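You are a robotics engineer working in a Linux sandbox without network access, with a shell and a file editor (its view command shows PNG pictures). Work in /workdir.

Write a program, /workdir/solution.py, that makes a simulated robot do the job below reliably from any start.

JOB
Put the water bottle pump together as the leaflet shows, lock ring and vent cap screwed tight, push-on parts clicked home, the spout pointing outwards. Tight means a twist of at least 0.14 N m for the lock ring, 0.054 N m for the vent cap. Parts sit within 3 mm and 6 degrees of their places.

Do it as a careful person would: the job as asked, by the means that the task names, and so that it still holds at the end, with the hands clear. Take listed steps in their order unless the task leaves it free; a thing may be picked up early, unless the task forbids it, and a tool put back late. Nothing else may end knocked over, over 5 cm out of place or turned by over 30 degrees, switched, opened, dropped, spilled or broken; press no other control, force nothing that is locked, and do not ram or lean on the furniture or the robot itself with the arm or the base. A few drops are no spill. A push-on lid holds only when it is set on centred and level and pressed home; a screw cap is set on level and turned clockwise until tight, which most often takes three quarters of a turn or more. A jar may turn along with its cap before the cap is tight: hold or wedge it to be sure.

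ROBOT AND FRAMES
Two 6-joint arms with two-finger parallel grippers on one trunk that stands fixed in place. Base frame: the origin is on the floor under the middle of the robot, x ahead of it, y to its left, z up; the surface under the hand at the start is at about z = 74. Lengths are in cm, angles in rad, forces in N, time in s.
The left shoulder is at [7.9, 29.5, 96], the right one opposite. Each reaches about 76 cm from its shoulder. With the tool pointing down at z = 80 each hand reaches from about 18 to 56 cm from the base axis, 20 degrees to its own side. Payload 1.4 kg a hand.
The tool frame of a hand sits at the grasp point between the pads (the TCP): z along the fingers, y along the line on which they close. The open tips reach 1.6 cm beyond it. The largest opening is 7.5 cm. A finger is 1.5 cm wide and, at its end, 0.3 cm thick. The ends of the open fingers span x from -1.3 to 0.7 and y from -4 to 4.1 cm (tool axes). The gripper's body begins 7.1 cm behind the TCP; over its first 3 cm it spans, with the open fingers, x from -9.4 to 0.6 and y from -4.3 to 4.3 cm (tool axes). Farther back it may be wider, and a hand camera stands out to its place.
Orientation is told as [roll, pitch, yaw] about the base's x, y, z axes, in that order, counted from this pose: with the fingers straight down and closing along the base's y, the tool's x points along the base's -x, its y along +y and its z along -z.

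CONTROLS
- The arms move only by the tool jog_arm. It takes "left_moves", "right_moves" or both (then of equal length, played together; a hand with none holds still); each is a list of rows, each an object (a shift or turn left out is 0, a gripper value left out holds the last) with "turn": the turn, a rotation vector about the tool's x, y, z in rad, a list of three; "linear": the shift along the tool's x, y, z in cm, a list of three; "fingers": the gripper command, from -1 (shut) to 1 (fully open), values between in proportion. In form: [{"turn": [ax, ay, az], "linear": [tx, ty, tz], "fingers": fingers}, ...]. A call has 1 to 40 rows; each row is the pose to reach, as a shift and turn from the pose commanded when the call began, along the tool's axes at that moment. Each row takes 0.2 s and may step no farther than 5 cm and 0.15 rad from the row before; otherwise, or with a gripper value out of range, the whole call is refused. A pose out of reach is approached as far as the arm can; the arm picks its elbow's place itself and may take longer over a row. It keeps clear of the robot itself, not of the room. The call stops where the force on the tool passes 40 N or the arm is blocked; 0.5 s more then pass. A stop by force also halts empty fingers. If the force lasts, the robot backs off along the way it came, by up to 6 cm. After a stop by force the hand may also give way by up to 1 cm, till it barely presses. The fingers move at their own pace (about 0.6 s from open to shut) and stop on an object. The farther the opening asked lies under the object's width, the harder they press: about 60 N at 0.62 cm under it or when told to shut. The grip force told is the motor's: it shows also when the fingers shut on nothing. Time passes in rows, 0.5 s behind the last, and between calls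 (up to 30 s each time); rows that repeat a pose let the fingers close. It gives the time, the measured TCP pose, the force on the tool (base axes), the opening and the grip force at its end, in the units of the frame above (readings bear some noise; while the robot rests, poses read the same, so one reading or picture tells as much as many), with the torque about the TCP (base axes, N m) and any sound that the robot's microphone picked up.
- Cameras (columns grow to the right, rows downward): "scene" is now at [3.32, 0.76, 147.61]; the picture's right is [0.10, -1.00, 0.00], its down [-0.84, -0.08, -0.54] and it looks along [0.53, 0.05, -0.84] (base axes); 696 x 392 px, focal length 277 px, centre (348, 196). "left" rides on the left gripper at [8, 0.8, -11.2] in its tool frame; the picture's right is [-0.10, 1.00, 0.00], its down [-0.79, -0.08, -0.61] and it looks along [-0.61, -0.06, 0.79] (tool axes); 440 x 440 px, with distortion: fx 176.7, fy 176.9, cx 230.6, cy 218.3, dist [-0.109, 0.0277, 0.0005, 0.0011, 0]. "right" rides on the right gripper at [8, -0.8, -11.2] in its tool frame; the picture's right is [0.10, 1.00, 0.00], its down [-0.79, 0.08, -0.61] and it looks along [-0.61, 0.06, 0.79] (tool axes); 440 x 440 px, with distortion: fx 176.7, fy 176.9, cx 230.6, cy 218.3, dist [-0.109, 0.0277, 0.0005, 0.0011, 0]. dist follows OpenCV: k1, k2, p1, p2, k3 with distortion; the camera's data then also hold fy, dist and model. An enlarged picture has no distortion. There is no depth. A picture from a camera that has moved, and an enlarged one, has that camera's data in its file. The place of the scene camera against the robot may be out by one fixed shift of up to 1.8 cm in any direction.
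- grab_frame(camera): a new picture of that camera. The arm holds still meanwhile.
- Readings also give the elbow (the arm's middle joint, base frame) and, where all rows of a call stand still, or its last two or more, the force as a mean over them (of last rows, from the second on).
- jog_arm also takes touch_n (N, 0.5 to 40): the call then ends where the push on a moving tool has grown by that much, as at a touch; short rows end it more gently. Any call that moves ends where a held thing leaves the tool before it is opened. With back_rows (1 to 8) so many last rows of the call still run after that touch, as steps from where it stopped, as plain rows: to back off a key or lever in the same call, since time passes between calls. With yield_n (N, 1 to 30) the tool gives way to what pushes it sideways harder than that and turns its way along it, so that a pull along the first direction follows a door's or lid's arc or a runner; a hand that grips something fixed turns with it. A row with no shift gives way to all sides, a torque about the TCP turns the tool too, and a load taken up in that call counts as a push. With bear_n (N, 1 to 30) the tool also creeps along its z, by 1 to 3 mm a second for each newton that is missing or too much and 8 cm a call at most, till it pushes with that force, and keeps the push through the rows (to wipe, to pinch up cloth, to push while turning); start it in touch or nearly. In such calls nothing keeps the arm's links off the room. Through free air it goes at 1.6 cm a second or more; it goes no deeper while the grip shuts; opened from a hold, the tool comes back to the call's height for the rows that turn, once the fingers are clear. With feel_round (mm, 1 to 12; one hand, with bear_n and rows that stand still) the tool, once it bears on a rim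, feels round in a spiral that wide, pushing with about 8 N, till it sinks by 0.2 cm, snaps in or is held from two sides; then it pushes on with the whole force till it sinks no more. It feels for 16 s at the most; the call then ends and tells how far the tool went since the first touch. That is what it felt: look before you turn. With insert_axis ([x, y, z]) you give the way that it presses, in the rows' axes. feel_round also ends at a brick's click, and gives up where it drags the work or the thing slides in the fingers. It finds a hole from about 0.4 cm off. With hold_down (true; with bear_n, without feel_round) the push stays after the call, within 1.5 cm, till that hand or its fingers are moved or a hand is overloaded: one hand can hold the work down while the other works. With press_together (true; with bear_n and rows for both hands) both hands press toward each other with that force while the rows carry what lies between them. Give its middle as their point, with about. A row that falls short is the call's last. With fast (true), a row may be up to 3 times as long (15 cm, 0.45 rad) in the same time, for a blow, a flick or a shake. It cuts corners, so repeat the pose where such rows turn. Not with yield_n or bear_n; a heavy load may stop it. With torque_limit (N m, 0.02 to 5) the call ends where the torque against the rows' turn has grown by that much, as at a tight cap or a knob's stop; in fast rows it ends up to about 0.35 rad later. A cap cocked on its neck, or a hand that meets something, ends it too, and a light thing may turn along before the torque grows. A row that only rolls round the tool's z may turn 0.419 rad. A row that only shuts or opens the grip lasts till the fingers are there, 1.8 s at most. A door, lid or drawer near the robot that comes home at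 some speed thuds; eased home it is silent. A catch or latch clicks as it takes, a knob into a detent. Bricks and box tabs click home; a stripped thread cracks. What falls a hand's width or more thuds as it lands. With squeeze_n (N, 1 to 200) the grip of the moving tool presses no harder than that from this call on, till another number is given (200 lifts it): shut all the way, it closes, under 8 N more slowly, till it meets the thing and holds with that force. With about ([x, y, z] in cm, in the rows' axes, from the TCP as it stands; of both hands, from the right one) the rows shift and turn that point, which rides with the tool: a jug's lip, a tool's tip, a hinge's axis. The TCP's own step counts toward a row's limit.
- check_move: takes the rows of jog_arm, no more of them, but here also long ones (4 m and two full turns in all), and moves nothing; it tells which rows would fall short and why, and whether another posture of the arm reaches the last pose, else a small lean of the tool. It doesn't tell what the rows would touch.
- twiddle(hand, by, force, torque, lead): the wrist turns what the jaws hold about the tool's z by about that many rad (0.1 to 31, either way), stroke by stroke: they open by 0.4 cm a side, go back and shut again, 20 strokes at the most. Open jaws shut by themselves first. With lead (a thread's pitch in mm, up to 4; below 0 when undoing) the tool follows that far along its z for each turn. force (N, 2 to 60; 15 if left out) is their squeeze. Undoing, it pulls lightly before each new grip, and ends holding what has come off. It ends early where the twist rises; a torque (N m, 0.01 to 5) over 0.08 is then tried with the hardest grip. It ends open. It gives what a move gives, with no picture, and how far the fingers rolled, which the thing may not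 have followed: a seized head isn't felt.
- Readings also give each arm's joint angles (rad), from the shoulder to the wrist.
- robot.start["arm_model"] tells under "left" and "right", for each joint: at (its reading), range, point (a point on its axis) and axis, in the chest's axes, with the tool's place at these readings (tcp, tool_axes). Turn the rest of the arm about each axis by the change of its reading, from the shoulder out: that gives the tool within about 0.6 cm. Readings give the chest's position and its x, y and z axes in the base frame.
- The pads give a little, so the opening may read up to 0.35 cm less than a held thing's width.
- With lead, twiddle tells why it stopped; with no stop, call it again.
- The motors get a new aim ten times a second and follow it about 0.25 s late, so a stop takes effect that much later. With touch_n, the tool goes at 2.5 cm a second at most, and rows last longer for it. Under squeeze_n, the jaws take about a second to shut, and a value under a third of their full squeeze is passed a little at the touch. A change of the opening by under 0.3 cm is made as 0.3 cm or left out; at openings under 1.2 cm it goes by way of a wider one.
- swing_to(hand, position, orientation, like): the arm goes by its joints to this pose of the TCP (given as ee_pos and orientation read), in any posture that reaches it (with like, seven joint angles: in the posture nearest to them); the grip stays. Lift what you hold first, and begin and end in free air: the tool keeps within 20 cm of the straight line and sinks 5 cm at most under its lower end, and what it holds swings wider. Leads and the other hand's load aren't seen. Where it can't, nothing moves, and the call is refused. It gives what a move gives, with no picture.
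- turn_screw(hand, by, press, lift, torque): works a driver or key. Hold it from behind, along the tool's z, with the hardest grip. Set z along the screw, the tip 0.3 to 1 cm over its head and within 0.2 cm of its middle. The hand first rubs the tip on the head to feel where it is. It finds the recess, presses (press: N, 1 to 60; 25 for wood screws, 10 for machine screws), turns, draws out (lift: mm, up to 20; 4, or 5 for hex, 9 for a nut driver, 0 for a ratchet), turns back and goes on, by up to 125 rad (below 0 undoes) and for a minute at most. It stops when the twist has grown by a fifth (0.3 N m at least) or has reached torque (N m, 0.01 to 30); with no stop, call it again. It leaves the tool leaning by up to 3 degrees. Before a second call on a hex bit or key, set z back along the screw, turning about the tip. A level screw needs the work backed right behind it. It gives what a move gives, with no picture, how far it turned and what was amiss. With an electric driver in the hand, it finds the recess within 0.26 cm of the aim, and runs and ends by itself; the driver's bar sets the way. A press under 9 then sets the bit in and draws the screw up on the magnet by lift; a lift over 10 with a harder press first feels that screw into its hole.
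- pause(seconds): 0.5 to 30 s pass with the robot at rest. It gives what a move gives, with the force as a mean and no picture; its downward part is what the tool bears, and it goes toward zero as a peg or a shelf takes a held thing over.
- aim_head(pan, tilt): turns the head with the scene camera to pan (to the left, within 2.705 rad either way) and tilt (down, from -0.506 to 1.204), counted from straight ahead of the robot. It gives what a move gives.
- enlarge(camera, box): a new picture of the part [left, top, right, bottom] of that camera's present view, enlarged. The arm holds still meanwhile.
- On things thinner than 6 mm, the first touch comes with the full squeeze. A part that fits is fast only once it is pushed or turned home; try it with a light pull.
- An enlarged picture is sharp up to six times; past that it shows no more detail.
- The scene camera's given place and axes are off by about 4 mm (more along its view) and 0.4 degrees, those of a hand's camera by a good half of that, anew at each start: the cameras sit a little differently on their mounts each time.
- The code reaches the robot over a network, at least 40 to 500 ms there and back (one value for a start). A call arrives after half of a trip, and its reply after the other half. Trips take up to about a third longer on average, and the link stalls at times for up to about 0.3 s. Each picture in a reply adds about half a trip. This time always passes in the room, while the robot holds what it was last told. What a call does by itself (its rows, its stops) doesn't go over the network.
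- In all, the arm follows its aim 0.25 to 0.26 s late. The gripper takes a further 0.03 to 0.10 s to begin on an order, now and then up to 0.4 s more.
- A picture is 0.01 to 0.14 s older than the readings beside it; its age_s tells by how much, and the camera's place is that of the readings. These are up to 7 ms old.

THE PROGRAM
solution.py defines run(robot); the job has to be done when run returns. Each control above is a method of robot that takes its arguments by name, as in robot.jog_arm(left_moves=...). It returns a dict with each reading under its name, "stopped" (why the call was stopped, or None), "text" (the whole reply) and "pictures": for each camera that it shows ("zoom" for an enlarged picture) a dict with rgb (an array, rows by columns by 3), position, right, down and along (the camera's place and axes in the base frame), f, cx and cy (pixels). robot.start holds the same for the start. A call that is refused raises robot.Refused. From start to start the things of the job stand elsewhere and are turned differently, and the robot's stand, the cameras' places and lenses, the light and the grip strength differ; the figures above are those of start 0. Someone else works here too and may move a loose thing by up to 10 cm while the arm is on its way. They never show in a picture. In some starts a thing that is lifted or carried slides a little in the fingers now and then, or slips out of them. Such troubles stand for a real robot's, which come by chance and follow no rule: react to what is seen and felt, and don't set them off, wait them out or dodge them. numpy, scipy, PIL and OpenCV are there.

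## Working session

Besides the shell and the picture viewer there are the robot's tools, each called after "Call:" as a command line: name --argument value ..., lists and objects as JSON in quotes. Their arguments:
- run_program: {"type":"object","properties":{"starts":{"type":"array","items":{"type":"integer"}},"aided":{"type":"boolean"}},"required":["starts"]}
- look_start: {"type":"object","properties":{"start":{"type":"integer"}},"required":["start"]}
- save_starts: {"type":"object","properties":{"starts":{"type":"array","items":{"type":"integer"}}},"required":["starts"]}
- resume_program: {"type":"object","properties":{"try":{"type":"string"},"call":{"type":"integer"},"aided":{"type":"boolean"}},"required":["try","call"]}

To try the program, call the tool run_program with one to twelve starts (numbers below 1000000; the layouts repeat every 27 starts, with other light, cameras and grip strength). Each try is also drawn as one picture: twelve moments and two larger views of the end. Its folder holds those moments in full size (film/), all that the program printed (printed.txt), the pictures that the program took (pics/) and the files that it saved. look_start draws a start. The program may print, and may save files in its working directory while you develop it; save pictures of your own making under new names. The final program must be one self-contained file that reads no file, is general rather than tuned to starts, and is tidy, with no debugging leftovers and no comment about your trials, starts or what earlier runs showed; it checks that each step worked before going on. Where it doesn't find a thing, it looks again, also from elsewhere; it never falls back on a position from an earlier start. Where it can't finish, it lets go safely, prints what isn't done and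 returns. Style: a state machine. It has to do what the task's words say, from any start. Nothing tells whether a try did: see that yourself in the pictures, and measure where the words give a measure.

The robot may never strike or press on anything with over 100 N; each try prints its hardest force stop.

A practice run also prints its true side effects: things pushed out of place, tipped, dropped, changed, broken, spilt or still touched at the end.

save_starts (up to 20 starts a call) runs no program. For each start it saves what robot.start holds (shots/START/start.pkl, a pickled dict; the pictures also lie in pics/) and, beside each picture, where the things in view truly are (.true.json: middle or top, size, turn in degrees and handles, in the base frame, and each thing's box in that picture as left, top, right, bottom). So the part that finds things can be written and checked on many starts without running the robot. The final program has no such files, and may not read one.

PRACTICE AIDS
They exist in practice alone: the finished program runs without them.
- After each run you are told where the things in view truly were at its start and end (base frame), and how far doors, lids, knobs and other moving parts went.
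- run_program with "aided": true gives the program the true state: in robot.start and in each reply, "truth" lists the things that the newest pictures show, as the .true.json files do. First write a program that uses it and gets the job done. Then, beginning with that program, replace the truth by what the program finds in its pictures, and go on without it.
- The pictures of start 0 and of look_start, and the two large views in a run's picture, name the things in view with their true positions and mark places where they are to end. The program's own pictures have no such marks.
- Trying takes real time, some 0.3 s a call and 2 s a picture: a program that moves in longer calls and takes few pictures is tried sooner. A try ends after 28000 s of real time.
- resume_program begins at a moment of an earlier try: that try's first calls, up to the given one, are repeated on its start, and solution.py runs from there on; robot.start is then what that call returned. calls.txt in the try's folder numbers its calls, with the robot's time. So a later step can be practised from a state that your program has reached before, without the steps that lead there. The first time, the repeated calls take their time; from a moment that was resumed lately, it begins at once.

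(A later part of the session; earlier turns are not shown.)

```bash
cd /workdir && cat src/i_plan.py src/j_hands.py
```

```text
# ---------------------------------------------------------------- planning

class Room:
    """What one arm has to keep clear of, as things stand."""

    def __init__(self, sight, arm, leave_out, other):
        self.arm, self.table = arm, sight.table
        about = [p for p in sight.parts if p.loose and p not in leave_out and p.parent not in leave_out]
        self.columns = np.vstack([self.table.strangers, *(part.columns() for part in about)])
        self.other = other

    def distance(self, beads):
        """The least distance from these spheres to the things on the table."""
        beads = beads[beads[:, 2] - beads[:, 3] < TABLE + Table.TALL + 3]
        if not len(beads):
            return 9.0
        wall = np.maximum(self.table.from_walls(beads), beads[:, 2] - TABLE - Table.TALL) - beads[:, 3]
        aside = cdist(beads[:, :2], self.columns[:, :2]) - self.columns[:, 2]
        over = beads[:, 2:3] - self.columns[:, 3]
        d = np.hypot(np.maximum(aside, 0), np.maximum(over, 0)) + np.minimum(np.maximum(aside, over), 0)
        return min(wall.min() + 0.5, (d - beads[:, 3:]).min(initial=9.0))

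    def clearance(self, q, width=None, carried=None, low=False):
        """The arm's least distance from anything. With low, the fingers may come down to the table."""
        beads = self.arm.beads(q, width)
        if carried is not None:
            beads = np.vstack([np.c_[apply(self.arm.pose_at(q), carried), np.full(len(carried), 0.1)], beads])
        height = (beads[:, 2] - beads[:, 3] - TABLE)[-BULKY_BEADS if low else 0:].min()
        near = self.other[self.other[:, 3] > 1] if abs(self.other[0, 1] - beads[0, 1]) > 25 else self.other
        own, others = (b[:, 3] + (0.7 + self.arm.link.berth) * (b[:, 3] > 1.7) for b in (beads, near))
        partner = (cdist(beads[:, :3], near[:, :3]) - own[:, None] - others).min()
        folded = np.c_[beads[:, 0], abs(beads[:, 1]), beads[:, 2]]
        trunk, plate = ((np.linalg.norm(np.maximum(folded - corner, 0), axis=1) - beads[:, 3]).min()
                        for corner in ((11, 16, np.inf), PLATE_CORNER))
        return min(self.distance(beads), height, partner, trunk, plate)

    def along(self, path, to_beat, **how):
        """The least clearance on the way through these joint angles, as far as it stays over to_beat."""
        least = np.inf
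        for a, b in zip(path, path[1:]):
            count = 1 + int((abs(b - a) * (50, 50, 40, 25, 18, 12)).max() / 2)
            for i in range(count):
                least = min(least, self.clearance(a + (b - a) * (i + 1) / count, **how))
                if least <= to_beat:
                    return least
        return least

    def route(self, goal, width, carried):
        """Joint angles that lead to the goal well clear of everything."""
        arm, how = self.arm, dict(width=width, carried=carried)
        enough = min(2.5, self.clearance(arm.q, **how) - 0.2, self.clearance(goal, **how) - 0.2)

        def raised(q, by):
            return np.clip(q + by * np.array([0, -1, 0.1, 0.6, 0, 0]), arm.chain.low + 0.06, arm.chain.high - 0.06)

        def drawn_in(q, by):
            return q + by * (np.r_[q[0], arm.home[1:]] - q)

        vias = [[]] + [[raised(arm.q, by), raised(goal, by)] for by in (0.1, 0.2, 0.35)]
        vias += [[raised(arm.q, a), drawn_in(raised(arm.q, a), b), drawn_in(raised(goal, a), b), raised(goal, a)]
                 for a in (0.03, 0.15, 0.3) for b in (0.5, 1.0)]
        vias += [[drawn_in(raised(arm.q + share * (goal - arm.q), a), b) for share in shares]
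                 for shares in ((0.3, 0.7), (0.15, 0.85), (0.3,), (0.5,), (0.7,), (0.15, 0.5), (0.5, 0.85))
                 for a, b in ((0, 0.5), (0.2, 0), (0.15, 0.5), (0, 0.9), (0.4, 0.3))]
        best = (-np.inf, None)
        for via in vias:
            best = max(best, (self.along([arm.q, *via, goal], best[0], **how), [*via, goal]), key=lambda b: b[0])
            if best[0] >= enough:
                break
        if best[0] < min(0.5, enough - 0.5):
            raise Setback(f"no clear way for the {arm.side} arm")
        return best[1]


class Grasp:
    """A way to take a part that rests at some pose: the arm, the tool's pose in the part's frame, and the widths."""

    def __init__(self, arm, rest, T, width, top, slant=0.0, play=1.8):
        self.arm, self.rest, self.tool, self.width, self.slant = arm, rest, inv(rest) @ T, width, slant
        self.opening = min(width + play, OPENING)
        self.rise = max(top + 2.2 - apply(T, TIP * EZ)[2], 3.5)

    def above(self, T):
        """Where the hand waits before it goes down to T."""
        return drawn_up(T, self.rise)


def drawn_up(T, height):
    """A tool pose moved up, and back along the fingers if they lean."""
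    return pose(T[:3, 3] + height * (EZ - 0.6 * T[:3, 2] * (1, 1, 0)), T[:3, :3])


def tip_at(place, R):
    """The tool pose with these axes whose fingertips' lowest point is at place."""
    return pose(place - R @ (0.1 - 0.6 * np.clip(R[2, 0] / 0.55, -1, 1), 0, TIP), R)


def from_above(kind, yaw=np.pi, slant=0.0):
    """The tool's pose in the frame of an upright part that it holds."""
    return tip_at((kind.hold - TIP) * EZ, tool_axes(yaw, slant or kind.lean))


def grasps(arm, part, T):
    """The ways in which the arm might take the part when it rests at pose T."""
    kind, top = part.kind, apply(T, part.skin())[:, 2].max()
    ahead = azimuth(T[:3, 3] - arm.chain.points[0])
    if abs(T[2, 2]) > 0.9:
        taken, raised = (RING, RING.seat[2, 3]) if part.bears(RING) else (kind, 0.0)
        foot = pose(np.r_[T[:2, 3], apply(T, kind.skin)[:, 2].min() + raised])
        for lean in (0, 0.2, 0.4, 0.6, 0.78, -0.4):
            turns = np.arange(-1.8, 1.9, 0.3) if lean < 0.3 else np.arange(-0.9, 1, 0.3)
            for yaw in [azimuth(-T[:3, 0])] if kind is SPOUT else ahead + turns:
                if not part.bears(PIPE) or kind.allows(yaw - azimuth(T[:3, 0])):
                    yield Grasp(arm, T, foot @ from_above(taken, yaw, lean), taken.width, top, abs(lean), taken.play)
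        return
    axis = unit(T[:3, 0 if kind is SPOUT else 2] * (1, 1, 0))
    for sense in (1, -1):
        spot, width = {SPOUT: (TUBE + (3.55 - 0.35 * sense) * EX, 1.0), PIPE: ((0, 0, 0.75), 1.91)}.get(
            kind, ((0, 0, min(kind.height / 2, 2.3)), kind.width))
        centre = apply(T, spot)
        for lean in (0, 0.2, -0.2, 0.45, -0.45, 0.75):
            for roll in (0, 0.25, -0.25, 0.5, -0.5):
                R = rot(axis * roll) @ tool_axes(azimuth(sense * axis), lean)
                depth = min(0.7, (centre[2] - TABLE - 0.17 - abs(R[2, 1]) * (width / 2 + 1.1)) / np.cos(roll))
                if depth > 0.05:
                    place = centre - depth * rot(axis * roll) @ EZ
                    yield Grasp(arm, T, tip_at(place, R), width, top, np.hypot(lean, 2 * roll))


def standing(room, grasp, T, spare=0.0):
    """How well the arm can go down to tool pose T and up again: the clearance, or None if it can't."""
    down, up = room.arm.joints_for(T, 0.1 + spare), room.arm.joints_for(grasp.above(T), 0.08 + spare)
    if down is None or up is None:
        return None
    clear = min(room.clearance(q, grasp.opening, low=True) for q in (down, (down + up) / 2, up))
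    if clear < 0.5 + 3 * min(spare, 0):
        return None
    return min(clear, 2.5, 8 * room.arm.chain.room(down), 6 * room.arm.chain.bend(down) - 1.1)


def sweep(room, centre, lean, middle, leeway, width):
    """The tool yaws, from the largest down, over which the hand can turn round an upright part at centre."""
    def free(yaw):
        q = room.arm.joints_for(tip_at(centre, tool_axes(yaw, lean)), 0.15)
        return q is not None and room.clearance(q, width) > 1.0

    yaws = middle + np.linspace(leeway, -leeway, 1 + int(np.ceil(leeway / 0.05)))
    labels, count = ndimage.label([free(yaw) for yaw in yaws])
    return max((yaws[labels == i + 1] for i in range(count)), key=len, default=[])


# ---------------------------------------------------------------- taking and putting

class Lost(Setback):
    """A part isn't where it was believed to be."""

    def __init__(self, part):
        super().__init__(f"the {part.kind.name} is not where it was")
        self.part = part


class Hands:
    """The two arms' everyday skills."""

    def __init__(self, robot):
        self.link, self.belief = Link(robot), Belief()
        self.arms = [Arm(self.link, side, self.belief) for side in ("left", "right")]
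        clearest_first = (SEAL, DISH, BALL, CAGE, RING, CAP, TOP, SPOUT, BELLOWS, BODY, PIPE)
        self.parts = {kind: Part(kind, self.belief) for kind in clearest_first}
        self.body, self.dish = self.parts[BODY], self.parts[DISH]
        self.ball_in_dish()
        self.sight = Sight(self.link, self.belief, list(self.parts.values()))
        self.chance, self.whim = np.random.default_rng(0), 0.0      # after setbacks, other grasps get their turn

    def ball_in_dish(self):
        self.parts[BALL].attach(pose(DISH_FLOOR * EZ), self.dish, variance([0.03] * 3, [0.01] * 3))
        self.dish.fitted = [self.parts[BALL]]

    def partner(self, arm):
        return self.arms[arm is self.arms[0]]

    def room(self, arm, leave_out=(), alone=False):
        partner = self.partner(arm)
        return Room(self.sight, arm, leave_out, partner.beads(partner.home if alone else None))

    def travel(self, arm, goal, width=None):
        """Goes to these joint angles by a clear way."""
        if goal is None:
            raise Setback(f"out of the {arm.side} arm's reach")
        arm.find_aim()
        carried = None if arm.load is None else apply(arm.load.local, arm.load.skin())
        arm.follow(self.room(arm).route(goal, max(arm.width, width or 0), carried), width)
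        self.check_load(arm)

    def park(self, arm):
        if abs(arm.q - arm.home).max() > 0.1:
            self.travel(arm, arm.home)

    def check_load(self, arm):
        part = arm.load
        if part is not None and arm.width < 0.6 * arm.held_width:
            arm.load = None
            part.forget()
            raise Lost(part)

    def viewpoint(self, arm, point, turn, lean, distance):
        """Joints from which the hand's camera sees the point just ahead of the fingers; None if there are none."""
        R = tool_axes(azimuth(point - arm.chain.points[0]) + turn, lean)
        lens = arm.mount[:3, 3]
        q = arm.joints_for(pose(point - R @ (lens + distance * unit(np.array([3.5, 0, 1.5]) - lens)), R), 0.1)
        return q if q is not None and self.room(arm).clearance(q) > 3.5 else None

    def calibrate(self, arm):
        """Learns the arm's errors by looking at the parts from a few sides."""
        self.park(self.partner(arm))
        loose = [p for p in self.parts.values() if p.loose]
        lens_known, seen = False, 0
        for spot, turn, lean in (((40, 12), 0, 0.15), ((44, 0), 1.2, 0.1), ((40, 28), -1.2, 0.1), ((58, 8), 0, 0.6),
                                 ((34, 0), -0.7, 0.0), ((48, 20), 0.5, 0.4)):
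            spot = np.array([spot[0], arm.sign * spot[1], TABLE])
            for part in sorted(loose, key=lambda p: norm(p.middle - spot) - 2 * p.kind.across):
                q = self.viewpoint(arm, part.middle, turn, lean, 25.0)
                if q is not None:
                    self.travel(arm, q, OPENING)
                    if not lens_known:
                        arm.wood = self.sight.table.wood(self.sight.zoom(arm))
                        lens_known = self.sight.calibrate_lens(arm)
                    view = self.sight.zoom(arm, part.middle, 10.0)
                    for near in sorted(loose, key=lambda p: norm(p.middle - part.middle))[:4]:
                        if view.inside(view.project(near.middle), 25):
                            seen += self.sight.measure(view, near, least=0.6)
                    break
            if seen >= 9:
                break
        return lens_known and seen >= 3

    def choose_grasp(self, part, cost):
        """The grasp with the most room and the least cost, and what cost made of it; cost gives None for a useless one."""
        options = []
        for arm in self.arms:
            room = self.room(arm, [part, part.parent or part], alone=True)
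            for grasp in grasps(arm, part, part.pose):
                clear = standing(room, grasp, part.pose @ grasp.tool)
                if clear is not None:
                    q = arm.joints_for(part.pose @ grasp.tool)
                    options.append((2 * grasp.slant + 0.25 * abs(q[5]) - clear + self.whim * self.chance.random(), grasp))
        best = (np.inf, None, None)
        for own, grasp in sorted(options, key=lambda option: option[0]):
            if own < best[0]:
                more = cost(grasp)
                if more is not None and own + more[0] < best[0]:
                    best = (own + more[0], grasp, more[1])
        return best[1:]

    def reach(self, part, grasp):
        """Looks, goes down round the part, looks again and lands the open fingers."""
        arm, sign = grasp.arm, self.dish if part.parent is self.dish else part
        planned = part.pose
        self.travel(arm, arm.joints_for(grasp.above(planned @ grasp.tool), 0.03), grasp.opening)
        if not self.sight.look(arm, sign, reach=1.5, least=0.38 if isinstance(part.parent, Arm) else 0.5):
            raise Lost(sign)
        if norm(gap(part.pose, planned) * (1, 1, 1, 5, 5, 5)) > 2.5:
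            raise Setback(f"the {part.kind.name} has moved")
        T = part.pose @ grasp.tool
        arm.slide_to(lifted(T, 1.4))
        arm.hover(T, apply(T, TIP * EZ), within=0.25, tilt=0.03)
        if not self.sight.look(arm, sign, least=0.4):
            raise Lost(sign)
        T = part.pose @ grasp.tool
        arm.hover(T, apply(T, TIP * EZ), within=0.12, tilt=0.02)
        arm.descend(T, apply(T, TIP * EZ))

    def take(self, part, grasp):
        """Shuts the fingers on the part."""
        arm = grasp.arm
        self.reach(part, grasp)
        local = inv(arm.pose) @ part.pose
        arm.shut(part.kind.squeeze)
        if not grasp.width - 0.6 < arm.width < grasp.width + 0.35:
            if isinstance(part.parent, Part):
                part.forget()
            raise Lost(part)
        standing_up = abs(part.pose[2, 2]) > 0.8
        if standing_up and part.kind.round:
            local[1, 3] = local[1, 2] * (local[2, 3] - 0.5) / local[2, 2]
        part.attach(local, arm, variance(0.1, 0.12, 0.12, 0.02, 0.03, 0.03))
        arm.load, arm.grasp, arm.held_width = part, grasp, arm.width
        if not standing_up:
            part.loosen(self.sight.freedom(part))

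    def lift(self, arm, height):
        arm.slide_to(drawn_up(arm.pose, height))
        self.check_load(arm)

    def withdraw(self, arm):
        """Eases off, opens a hand that carries nothing, and takes it up over the things round it."""
        if arm.strain.any():
            arm.relax()
        if arm.load is None and arm.grip_force > 2:
            arm.open(arm.width + 1.2)
        T, columns = arm.pose, self.room(arm).columns
        lowest = apply(T, [TIP * EZ, *(apply(arm.load.local, arm.load.skin()) if arm.load else [])])[:, 2].min()
        near = np.linalg.norm(columns[:, :2] - T[:2, 3], axis=1) < columns[:, 2] + 5
        height = max(columns[near, 3].max(initial=0) + 1.5, TABLE + 4) - lowest
        while height > 0.5 and arm.line(drawn_up(T, height)) is None:
            height -= 1
        if height > 0.5:
            self.lift(arm, height)

    def pick(self, part, grasp):
        self.park(self.partner(grasp.arm))
        self.take(part, grasp)
        self.withdraw(grasp.arm)

    def release(self, arm, by):
        arm.open(arm.width + by)
        arm.load = None

    def put_down(self, arm, place):
        """Sets what the hand holds on the table with this pose."""
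        part, grasp = arm.load, arm.grasp
        self.travel(arm, arm.joints_for(grasp.above(place @ grasp.tool), 0.03))
        self.sight.look(arm, part)
        T = lifted(place, -0.05) @ inv(part.local)
        with contextlib.suppress(Blocked):      # it has come to stand on something
            arm.slide_to(lifted(T, 1.4))
            arm.hover(T, place[:3, 3], within=0.3, tilt=0.025, turn=0.05)
            arm.descend(T, place[:3, 3])
        self.check_load(arm)
        self.release(arm, part.kind.play)
        part.rest(set_down(part.kind, part.pose))
        if part.kind is BALL and self.dish.known and norm((part.middle - self.dish.middle)[:2]) < 2:
            self.ball_in_dish()
        self.lift(arm, grasp.rise)

    def view(self, arms, point, distance):
        """Takes one of these arms to where its camera sees the point, and returns it; None if none gets there."""
        for lean in (0.1, 0.4, 0.7):
            for arm in sorted(arms, key=lambda arm: norm(arm.chain.points[0] - point)):
                for turn in self.whim * self.chance.uniform(-0.4, 0.4) + np.array([0, 0.6, -0.6]):
                    q = self.viewpoint(arm, point, turn, lean, distance)
                    if q is not None:
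                        self.travel(arm, q, OPENING)
                        return arm
        return None

    def seek(self, part):
        """Searches for a part with the hands' cameras: on the pump, in the dish and all over the table."""
        homes = [(self.dish, pose(DISH_FLOOR * EZ))] * (part.kind is BALL) + [(self.body, part.kind.seat)]
        for parent, at in homes if part.kind in STEPS else []:
            arm = self.view(self.arms, parent.middle, 25.0) if parent.known else None
            if arm is not None:
                self.sight.look(arm, parent)
                part.attach(at, parent, variance(0.5, 0.5, 0.3 + part.kind.entry / 2, 0.12, 0.12, 0.2))
                seen = self.sight.look(arm, part, least=0.42 if part.kind is SEAL else 0.55)
                self.park(arm)
                if seen:
                    if parent is self.dish:
                        self.ball_in_dish()
                    return True
                part.forget()
        for arm in self.arms:
            for x, y in ((38, 8), (38, 32), (60, 32), (60, 8)):
                if not part.known and self.view([arm], np.array([x, arm.sign * y, TABLE]), 34.0):
                    self.sight.search(part, self.sight.zoom(arm), [])
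            self.park(arm)
        return part.known
```

```bash
cd /workdir && cat src/l_fit.py src/c_parts.py
```

```text
# ---------------------------------------------------------------- fitting parts

PUSH_ON = (CAGE, PIPE, SPOUT, TOP)
PUSHES = (16, 24, 30, 34)               # N
TIGHT = {RING: 0.14, CAP: 0.054}        # N m
THREAD_TURN = 6 * np.pi
SLIPPING_GRIP = 23                      # N; the pads slip on a tight ring or cap before its thread suffers


class Fitter(Bench):
    """Sets parts on the pump, pushes them home and screws them tight."""

    holder = None       # the arm that holds the pump
    turned = 0.0        # how far the part that was set on last has been turned
    mendings = 0        # how often it has been put right

    def look_at_pump(self, camera):
        return self.sight.look(camera, self.body, least=0.38) or self.sight.look(camera, self.body, reach=2.5)

    def look_at_both(self, camera, part):
        least = 0.33 if part.kind is SEAL and self.mendings else 0.45       # pressed into the neck, it lies in the shade
        return self.look_at_pump(camera) and self.sight.look(camera, part, least=least)

    def inspect(self, arm, part):
        """Looks at a part on the pump from where the hand is, and with the hand clear. Tells if it was seen."""
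        seen = False
        if norm(arm.pose[:3, 3] - part.middle) < 8:
            seen = self.look_at_both(arm, part)
            self.withdraw(arm)
        elif self.view([arm], part.middle, 22.0) is None:
            raise Setback(f"the {part.kind.name} can't be looked at")
        if self.look_at_both(arm, part) or seen:
            return True
        self.park(arm)      # the hand's shadow may be in the way
        return self.look_at_both(self.sight.head, part)

    def off_seat(self, part):
        """How far the part is beside and above its seat, and how far it is tilted or turned."""
        T = inv(self.body.pose @ part.kind.seat) @ part.pose
        if part.kind is BALL:
            return norm(apply(T, BALL.middle)[:2]), (apply(T, BALL.middle) - BALL.middle)[2], 0.0
        return norm(T[:2, 3]), T[2, 3], angle_between(T[:3, 2], EZ) if part.kind.round else norm(rotvec(T[:3, :3]))

    # ------------------------------------------------------------ holding the pump

    def hold(self, helper, kind):
        """Stands the fingertips on the table, either side of one of the pump's arms, and grips that arm."""
        if self.holder is None:
            self.park(self.partner(helper))
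            grasp = self.holding(helper, kind, self.body.pose)
            self.reach(self.body, grasp)
            self.holder, helper.grasp = helper, grasp
            tips = apply(helper.pose, (FINGER_EDGE, 0, TIP))
            helper.bear(tips, 5)
            helper.shut(200)
            helper.bear(tips, 12)
            self.body.loosen(variance(0.2, 0.2, 0, 0, 0, 0.05))
            if abs(helper.width - grasp.width) > 0.4:
                raise Setback("the pump isn't held")

    def let_go(self):
        helper, self.holder = self.holder, None
        if helper is not None:
            helper.open(helper.grasp.opening)
            self.body.loosen(variance(0.2, 0.2, 0, 0, 0, 0.04))
            self.lift(helper, helper.grasp.rise)

    # ------------------------------------------------------------ setting a part on

    def approach(self, arm):
        """Brings what the hand holds over its seat. Returns its seated pose in the body's frame."""
        part = arm.load
        room = self.work_room(arm, part.kind, self.body.pose)
        ways = room and list(self.approaches(room, part.kind, inv(part.local), self.body.pose))
        if not ways:
            raise Setback(f"the {part.kind.name} can't be fitted as it is held")
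        place = min(ways, key=lambda way: way[0])[1]
        self.travel(arm, arm.joints_for(lifted(self.body.pose @ place, part.kind.entry + 4) @ inv(part.local), 0.03))
        return place

    def land(self, arm, target):
        """Lands the held part at the pose that target() gives from the latest pictures."""
        part = arm.load
        tilt, turn = (0.2, 0.2) if part.kind is BALL else (0.02, 0.05 if part.kind.round else 0.015)

        def look():
            if not self.look_at_pump(arm):
                raise Lost(self.body)
            self.check_load(arm)
            if not self.sight.look(arm, part, least=0.45):
                raise Setback(f"the {part.kind.name} can't be seen in the hand")

        look()
        arm.slide_to(lifted(target(), 1.5) @ inv(part.local))
        for attempt in range(5):
            T = target()
            if not arm.hover(T @ inv(part.local), T[:3, 3], 0.05 + 0.02 * attempt, tilt, turn) and attempt:
                break
            look()
            if attempt == 0:
                self.look_at_both(self.sight.head, part)
        T = target()
        arm.descend(T @ inv(part.local), T[:3, 3])

    def lower(self, arm, place, height):
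        """Sinks the held part, along the line of its seat, to this height over it."""
        part, T = arm.load, self.body.pose @ place
        for _ in range(4):
            depth = self.off_seat(part)[1] - height
            if depth > 0.1:
                middle = lifted(T, height + max(depth - 1.3, 0))
                arm.sink(middle @ inv(part.local), middle[:3, 3], min(depth, 1.3))

    def push(self, arm, point, forces=PUSHES):
        """Pushes down harder and harder, until something clicks home."""
        for force in forces:
            if not self.link.clicked:
                arm.bear(point, force)
                arm.relax()

    def hook(self, arm, place):
        """Passes the lock ring's lip over the bellows, which it only just clears.

        The tilted ring dips its low edge beside the bellows' top, is drawn against it, and levels about that edge."""
        ring, bellows = arm.load, self.parts[BELLOWS]
        side = arm.chain.axes[0, 2] * unit(cross(EZ, bellows.middle - arm.chain.points[0]))

        def edge(past, depth):
            return apply(bellows.pose, BELLOWS_TOP * EZ) + (past - LIP_RADIUS) * side - depth * EZ

        def target(tilt, past, depth):
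            level = (self.body.pose @ place)[:3, :3]
            R = rot(tilt * cross(side, EZ)) @ level
            return pose(edge(past, depth) - R @ level.T @ (LIP * EZ - LIP_RADIUS * side), R)

        def joints(tilt, past, depth, *moving):
            return arm.nearest(target(tilt, past, depth) @ inv(ring.local), edge(past, depth), np.isin(range(6), moving),
                               np.array([1, 1, 0.3, 5, 5, 0]))[0]

        for _ in range(4):
            self.land(arm, lambda: target(0.22, -0.35, 0.22))
            arm.follow([joints(0.22, past, 0.22, 0) for past in (-0.15, 0.05, 0.25, 0.35)]
                       + [joints(tilt, min(0.35, 6 * tilt), 0.4, 0, 3, 4) for tilt in np.linspace(0.2, 0, 11)])
            T = target(0, 0, 0.9)
            arm.sink(T @ inv(ring.local), T[:3, 3], 0.6)
            before = ring.local.copy()
            self.look_at_both(arm, ring)
            if (inv(bellows.pose) @ ring.pose)[2, 3] + LIP < BELLOWS_TOP - 0.45 and norm(gap(ring.local, before)[3:]) < 0.05:
                return
            arm.slide_to(lifted(arm.pose, 2.5))
        raise Setback("the lock ring catches on the bellows")

    def leave(self, arm):
        """Lets the part go where it is on the pump; all but the push-on parts then drop into place."""
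        part = arm.load
        T, kind = part.pose, part.kind
        if kind not in PUSH_ON:
            T = lifted(self.body.pose @ kind.seat, kind.thread)
        in_neck = kind is CAGE and apply(inv(self.body.pose) @ arm.pose, TIP * EZ)[2] < NECK + 0.25
        self.release(arm, 0.6 if in_neck else 1.2)      # fingers that open in the neck would jam there
        part.put(T, self.body, variance(0.12, 0.12, 0.4, 0.06, 0.06, 0.05))

    def engage(self, arm, place):
        """Lands the held part on its peg, again and again until it sinks onto it."""
        kind = arm.load.kind

        def engaged():
            return kind is CAGE or self.off_seat(arm.load)[1] < kind.entry - 0.3

        for _ in range(4):
            self.land(arm, lambda: lifted(self.body.pose @ place, kind.entry))
            self.lower(arm, place, kind.entry - 0.6)
            if not engaged():
                arm.rub(arm.load.pose[:3, 3], 2.0)
            if engaged():
                return
            arm.slide_to(lifted(arm.pose, 2.0))
        raise Setback(f"the {kind.name} doesn't go onto its peg")

    def set_on(self, arm):
        """Puts what the hand holds on the pump; a push-on part is pushed home."""
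        part, self.link.clicked, self.turned = arm.load, False, 0.0
        kind = part.kind
        if kind.brace and kind is not RING:
            self.hold(self.partner(arm), kind)
        place = self.approach(arm)
        if kind is RING:
            self.hook(arm, place)
            self.lower(arm, place, 1.4)
        elif kind in (*PUSH_ON, CAP):
            self.engage(arm, place)
        else:
            self.land(arm, lambda: lifted(self.body.pose @ place, kind.entry))
        if kind is BELLOWS:
            self.lower(arm, place, 0.0)
        if kind in PUSH_ON:
            arm.shut(200)
            self.push(arm, part.pose[:3, 3])
        self.leave(arm)

    def press(self, arm, part):
        """Presses on the top of a part that stands proud, with the fingertips; those for the seal straddle the boss."""
        kind, at = part.kind, self.body.pose
        if kind.brace:
            self.hold(self.partner(arm), kind)
        top = (kind.bulk[kind.bulk[:, 0] == 0, 2].max() + max(self.off_seat(part)[1], 0)) * EZ
        tool = tip_at(top, tool_axes(np.pi, kind.lean))
        ways = list(self.approaches(self.work_room(arm, kind, at) or self.room(arm), kind, tool, at))
        if not ways:
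            raise Setback(f"the {kind.name} can't be reached")
        place = min(ways, key=lambda way: way[0] + self.whim * self.chance.random())[1]
        grasp = Grasp(arm, at, at @ place @ tool, 0.0, self.body.columns()[:, 3].max())
        grasp.opening = 2.3 if kind is SEAL else 0.0
        self.reach(self.body, grasp)
        self.push(arm, apply(arm.pose, TIP * EZ), (24, 32, 36) if kind in PUSH_ON else (5,))
        part.attach(kind.seat, self.body, variance(0.12, 0.12, 0.4, 0.06, 0.06, 0.1))

    def centre(self, arm, seal):
        """Shuts the fingers lightly on a seal that hangs on the neck's rim, so that it drops in when they open."""
        at, T = self.body.pose, inv(self.body.pose) @ seal.pose
        overhang = azimuth(at[:3, :3] @ (T[:3, 3] - 2 * T[:3, 2]))
        hands = [tip_at(apply(at, (NECK + 0.2) * EZ), tool_axes(overhang + t))
                 for off in (0, 0.3, -0.3, 0.6, -0.6, 1, -1) for t in (off + np.pi / 2, off - np.pi / 2)]
        room = self.room(arm, [self.body])
        for hand in hands:
            grasp = Grasp(arm, at, hand, SEAL.width + 0.6, TABLE + NECK + 1)
            if standing(room, grasp, hand) is not None:
                self.reach(self.body, grasp)
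                arm.shut(SEAL.squeeze)
                arm.open(grasp.opening)
                self.body.loosen(variance(0.5, 0.5, 0, 0, 0, 0.05))
                seal.attach(SEAL.seat, self.body, variance(0.12, 0.12, 0.6, 0.08, 0.08, 0.1))
                return
        raise Setback("the seal ring can't be reached")

    # ------------------------------------------------------------ screwing

    def stroke(self, arm, part, lean, first, last, grip):
        """Turns to the first yaw, grips the part with that force, turns to the last yaw and opens. Returns the twist."""
        centre = part.pose[:3, 3] + (part.kind.hold - TIP) * EZ
        arm.circle(centre, lean, first)
        if grip:
            arm.shut(grip)
            if abs(arm.width - part.kind.width) > 0.4:
                raise Setback(f"the fingers miss the {part.kind.name}")
        start = tool_yaw(arm.pose)
        arm.circle(centre, lean, last, 3.0 * bool(grip))
        twist = abs(arm.q - arm.aim)[5] * STIFFNESS[5] / 100
        self.turned += bool(grip) * wrap(start - tool_yaw(arm.pose))
        arm.relax(min(part.kind.width + part.kind.play, OPENING))
        return twist

    def point_outwards(self, arm, spout):
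        self.hold(self.partner(arm), SPOUT)
        self.reach(self.body, Grasp(arm, self.body.pose, spout.pose @ from_above(SPOUT), SPOUT.width, TABLE + PUMP_TOP))
        self.stroke(arm, spout, SPOUT.lean, tool_yaw(arm.pose), azimuth(-self.body.pose[:3, 0]), SLIPPING_GRIP)
        spout.attach(SPOUT.seat, self.body, variance(0.05, 0.05, 0.05, 0.02, 0.02, 0.15))

    def screw(self, arm, part):
        """Turns the ring or cap down its thread. Tells if the twist showed, stroke after stroke, that it is tight."""
        kind = part.kind
        self.hold(self.partner(arm), kind)
        grasp, lean, yaws = self.turning(arm, kind, self.body.pose)
        if len(yaws) < 4:
            raise Setback(f"no room to turn the {kind.name}")
        self.reach(self.body, grasp)
        twists = [self.stroke(arm, part, lean, yaws[0], yaws[-1], grip=0) for _ in range(2)]
        plenty, running = max(self.turned + 6, 1.7 * THREAD_TURN), 2 if kind is RING else 3
        while self.turned < plenty:
            firmer = float(np.interp(self.turned - THREAD_TURN, (4, 8), (1, 1.35)))     # if the pads slip too soon
            twists.append(self.stroke(arm, part, lean, yaws[0], yaws[-1], firmer * SLIPPING_GRIP))
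            part.local[2, 3] = kind.seat[2, 3] + kind.thread * max(1 - self.turned / THREAD_TURN, 0)
            if len(twists) > 4 and self.turned > THREAD_TURN:
                if min(twists[-running:]) > np.median(twists[:-running]) + 1.5 * TIGHT[kind]:
                    return True
        return False


# ---------------------------------------------------------------- the parts of the pump
# A part's frame has its origin in the middle of its foot and z up as it sits in the pump.
# The body's x runs along its outlet arm, the spout's x along its tube.

OUTLET, VENT = 5.03, -4.83
DISH_FLOOR = 0.4
NECK, PUMP_TOP = 5.79, 12.0     # the heights of the body's rim and of the bellows' stem
BELLOWS_TOP = 6.0               # the height of the bellows' shoulder
LIP, LIP_RADIUS = 1.55, 1.91    # the height and the inner radius of the lock ring's lip
TUBE = 2.02 * EZ        # where the spout's tube meets its axis
TIPPED = rot(EY * np.pi / 2)


class Kind:
    """What is known of a part beforehand.

    colour: log(red / green) and log(blue / green), less those of the table top.
    bulk: upright cylinders (x, foot, top, radius) that enclose it.
    width, hold, squeeze: the grip's width, the height of the TCP over its foot, and the grip's force.
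    play: how much wider the fingers open to go round it.
    seat: its place in the body's frame. entry: the height over that at which it first engages.
    facing: the hand's yaws in the body's frame that keep clear of the pump, each with its leeway.
    brace: the end of the pump (1 outlet, -1 vent) that the other hand holds meanwhile; lean keeps clear of that hand.
    thread: how far it sinks while it is screwed on.
    lying: its other resting poses.
    """

    def __init__(self, name, colour, shape, bulk, width, hold, squeeze=30, play=1.8, seat=(0, 0, 0), entry=0.0,
                 facing=((0, np.pi),), brace=0, lean=0.0, thread=0.0, lying=(), round_=True):
        self.name, self.colour, self.shape, self.bulk = name, np.array(colour), shape, np.array(bulk, float)
        self.width, self.hold, self.squeeze, self.seat, self.entry = width, hold, squeeze, pose(seat), entry
        self.facing, self.brace, self.lean, self.thread = facing, brace, lean, thread
        self.play, self.lying, self.round = play, list(lying), round_
        rim = np.array([heading(a) for a in np.arange(12) * np.pi / 6])
        self.skin = np.vstack([r * rim + (x, 0, z) for x, z0, z1, r in bulk
                               for z in np.linspace(z0, z1, 2 + int((z1 - z0) / 1.5))])
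        self.middle = (self.skin.min(0) + self.skin.max(0)) / 2
        self.radius = np.linalg.norm(self.skin - self.middle, axis=1).max()
        self.height, self.across = self.skin[:, 2].max(), np.ptp(self.skin[:, 1])

    def allows(self, yaw):
        return any(abs(wrap(yaw - middle)) <= leeway for middle, leeway in self.facing)


def on_side(height, slope=0.0):
    return pose(height * EZ, rot(EY * slope) @ TIPPED)


def on_head(height):
    return pose(height * EZ, DOWN)


BODY = Kind(
    "pump body", (-0.165, 0.115),
    [Turned([(0, 0, 0), (3.42, 0, .5), (3.22, 2.57, 1), (2.47, 3.39, .6), (2.47, 5.68, .5), (2.4, 5.79, .5),
             (2.16, 5.79, .3), (2.09, 5.67, .7), (2.09, 3.96, .7), (.84, 3.96, .7), (.84, 5.39, 1), (.69, 5.39, .6),
             (.44, 5.08, 1), (.44, 3, 0), (0, 3, 0)]),
     Turned([(.46, 3.37, .4), (.46, 4.59, .5), (.32, 4.8, .5), (0, 4.8, 0)], pose(OUTLET * EX)),
     Turned([(.36, 3.16, .2), (.36, 4.2, .2), (.28, 4.32, .4), (0, 4.32, 0)], pose(VENT * EX), outline=0.3),
     *rounded_bar(2, 5.9, .88, 1.39, 3.37, .3), *rounded_bar(-2, -5.59, .77, 1.78, 3.16, .3)],
    [(0, 0, 2.9, 3.4), (0, 2.9, 5.8, 2.47), (3.9, 1.4, 3.4, .9), (OUTLET, 1.4, 3.4, 1), (OUTLET, 3.4, 4.8, .46),
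     (-3.8, 1.8, 3.2, .8), (VENT, 1.8, 3.2, .9), (VENT, 3.2, 4.4, .4)],
    width=4.9, hold=5.6, facing=((0, 0.3), (np.pi, 0.3)), round_=False)
SEAL = Kind(
    "seal ring", (0.55, -0.05),
    [Turned([(1.2, 0, 0), (1.9, 0, .2), (2, .1, .5), (2, .7, .8), (1.9, .8, .4), (1.2, .8, .4), (1.1, .7, .8),
             (1.1, .1, .6), (1.2, 0, 0)])],
    [(0, 0, .8, 2)], width=4.0, hold=1.85, squeeze=3, seat=(0, 0, 4.0), entry=1.6)
BALL = Kind(
    "valve ball", (-0.55, -0.08), [Ball((0, 0, .8), .8)],
    [(0, 0, 1.6, .8)], width=1.6, hold=2.05, squeeze=12, play=1.2, seat=(0, 0, 5.01))
DISH = Kind(
    "dish", (-0.17, 0.11),
    [Turned([(0, 0, 0), (1.9, 0, 0), (2.7, .92, .7), (2.6, 1.05, .7), (0, DISH_FLOOR, 0)], outline=0)],
    [(0, 0, 1.05, 2.7)], width=5.4, hold=2.0)
CAGE = Kind(
    "valve cage", (-0.02, -0.57),
    [Turned([(.9, 0, 0), (1.29, 0, .6), (1.29, .8, .4), (1.2, .81, 0), (1.2, 2.19, 0), (1.29, 2.2, .4),
             (1.29, 2.5, .3), (1.2, 2.6, .8), (0, 2.6, 0)])],
    [(0, 0, 2.6, 1.3)], width=2.58, hold=3.1, seat=(0, 0, 4.85), entry=0.6, lying=[on_side(1.29), on_head(2.6)])
BELLOWS = Kind(
    "bellows", (-0.28, 0.225),
    [Turned([(0, 0, 0), (2.01, 0, .5), (2.01, .96, 1), (1.3, .97, 0),
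             *[corner for i in range(6) for corner in ((1.3, 1.13 + .81 * i, 0), (1.86, 1.535 + .81 * i, .6))],
             (1.59, 5.99, .5), (.9, 6.2, .6), (.9, 7, .8), (.72, 7.2, .6), (0, 7.2, 0)])],
    [(0, 0, 1, 2.02), (0, 1, 6, 1.86), (0, 6, 7.2, .9)],
    width=3.7, hold=3.7, squeeze=12, seat=(0, 0, 4.8), entry=2.3, lying=[on_side(2.03, 0.035)])
RING = Kind(
    "lock ring", (0.11, 0.52),
    [Turned([(2.5, 0, 0), (2.9, 0, .5), (2.9, 1.78, 0), (2.835, 1.88, 1), (1.91, 1.88, 1), (1.91, 1.55, .5),
             (2.5, 1.54, 0), (2.5, 0, 0)], outline=0.6)],
    [(0, 0, 1.9, 2.9)], width=5.8, hold=2.15, squeeze=60, seat=(0, 0, 4.36), entry=4.3,
    brace=1, thread=0.9, lying=[on_side(2.9), on_head(1.88)])
CAP = Kind(
    "vent cap", (0.23, -0.37),
    [Turned([(0, 0, 0), (1.1, 0, .5), (1.1, 1.5, 0), (1.05, 1.6, 1), (0, 1.6, 0)], outline=0.6)],
    [(0, 0, 1.6, 1.1)], width=2.2, hold=2.05, seat=(VENT, 0, 3.2), entry=1.0,
    facing=((np.pi, 0.55),), brace=1, lean=-0.2, thread=0.4, lying=[on_side(1.1), on_head(1.6)])
PIPE = Kind(
    "riser pipe", (-0.17, 0.12),
    [Turned([(0, 1.4, 0), (.49, 1.39, 0), (.49, .1, .4), (.6, 0, .5), (.955, 0, 1), (.955, 1.6, .6), (.705, 1.8, .8),
             (.705, 4.8, .8), (.465, 4.81, .3), (.465, 5.8, .4), (.31, 6, .6), (0, 6, 0)])],
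    [(0, 0, 1.7, .96), (0, 1.7, 4.8, .71), (0, 4.8, 6, .47)],
    width=1.41, hold=4.9, seat=(OUTLET, 0, 3.38), entry=1.25, facing=((0, 0.7),), brace=-1,
    lying=[on_side(1.08, 0.078)])
SPOUT = Kind(
    "spout", (-0.45, 0.42),
    [Turned([(0, 1.4, 0), (.48, 1.39, 0), (.48, .15, .3), (.62, 0, .5), (.955, 0, 1), (.955, 2.62, .6),
             (.71, 2.82, .5), (0, 2.82, 0)]),
     Turned([(.5, 0, 0), (.5, 6.05, 0)], pose(TUBE, TIPPED)),
     Turned([(0, 0, 0), (.52, 0, 1), (.61, 2.38, .3), (.44, 2.64, .5), (0, 2.64, 0)], pose(6.05 * EX))],
    [(0, 0, 2.82, .96), (1.7, 1.5, 2.5, .5), (3, 1.5, 2.5, .5), (4.4, 1.5, 2.5, .5), (6.05, 0, 2.64, .6)],
    width=1.91, hold=2.3, seat=(OUTLET, 0, 8.18), entry=1.05, brace=-1, lean=0.14, round_=False,
    lying=[pose(0.955 * EZ, rot(EY * 0.057) @ rot(EX * s * np.pi / 2)) for s in (1, -1)])
TOP = Kind(
    "press top", (-0.62, 0.485),
    [Turned([(0, 0, 0), (2.6, 0, .6), (2.6, 1.5, 1), (2.1, 1.95, .6), (.85, 1.95, 1), (.68, 1.95, 1), (.28, 1.95, 1),
             (0, 1.95, 0)])],
    [(0, 0, 1.95, 2.6)], width=5.2, hold=1.9, seat=(0, 0, 11.0), entry=0.85,
    facing=((0, 0.8), (np.pi, 0.8)), lying=[on_side(2.6), on_head(1.95)])
STEPS = [SEAL, BALL, CAGE, BELLOWS, RING, CAP, PIPE, SPOUT, TOP]


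# ---------------------------------------------------------------- the hand, in its tool frame

OPENING = 7.5
TIP = 1.6
FINGER = np.array([(1.45, -0.55, 0.3), (0.4, -1.5, 0.48), (-1.25, -2.8, 0.76), (-3, -5.2, 1.4), (-4.4, -7.5, 1.95),
                   (-5.4, -9.4, 2.35), (-6.5, -9.4, 2.35)])     # z, far edge in x, thickness
FINGER_EDGE = 0.7                                               # the edge on the camera's side
FINGERTIPS = [Wire([(-2.74, s * 3.8, -1.23), (-.52, s * 3.75, 1.37), (.64, s * 3.75, 1.37), (.64, s * 4.01, 1.37),
                    (.64, s * 4.49, -1.25), (.64, s * 5.17, -3.2)]) for s in (-1, 1)]
FINGER_HULLS = {s: [Hull([(x, s * y, z + 0.05) for z, far, thick in rows for x in (far - 0.07, FINGER_EDGE + 0.03)
                          for y in (-0.05, thick + 0.07)]) for rows in (FINGER[:3], FINGER[2:])] for s in (-1, 1)}
PALM = [Hull([(x, y, z) for x in (-9.4, 0.7) for y in (-4.2, 4.2) for z in (-8.5, -6.1)])]
FINGER_BEADS = np.array([(x, t / 2, min(z + 0.15, TIP - t / 2), t / 2) for z, far, t in FINGER[:-1]
                         for x in np.linspace(far + t / 2, FINGER_EDGE - t / 2, 2 + int(-far / 1.3))])
HAND_BEADS = np.array([*[(x, y, -7.4, 1.3) for x in (-8.2, -5.7, -3.2, -0.6) for y in (-3, 0, 3)],
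                       (-4.4, 0, -10.5, 3.2), (-4.4, 0, -13.5, 3.2), (-8.2, 0, -9.5, 1.5), (-4.4, 0, -16.6, 4.2),
                       (1, 0, -11, 0.7), (3, 0, -11, 0.7), (5, 0, -11, 0.7)])
PLATE_CORNER = np.array([17.3, 44, 86.2])       # of the plate that carries the arms, in the base frame
PLATE = [Hull([PLATE_CORNER * (x, y, 1) - z * EZ for x in (-1, 1) for y in (-1, 1) for z in (0, 3)])]
BULKY_BEADS = len(HAND_BEADS) + 10      # those of the hand, its camera and the arm's links
```

Call:
save_starts --starts '[20,21,22,23,24,25,26]'

```text
shots/20: start.pkl, pics/000_scene.true.json, pics/000_right.true.json, pics/000_left.true.json
shots/21: start.pkl, pics/000_scene.true.json, pics/000_right.true.json, pics/000_left.true.json
shots/22: start.pkl, pics/000_scene.true.json, pics/000_right.true.json, pics/000_left.true.json
shots/23: start.pkl, pics/000_scene.true.json, pics/000_right.true.json, pics/000_left.true.json
shots/24: start.pkl, pics/000_scene.true.json, pics/000_right.true.json, pics/000_left.true.json
shots/25: start.pkl, pics/000_scene.true.json, pics/000_right.true.json, pics/000_left.true.json
shots/26: start.pkl, pics/000_scene.true.json, pics/000_right.true.json, pics/000_left.true.json
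```

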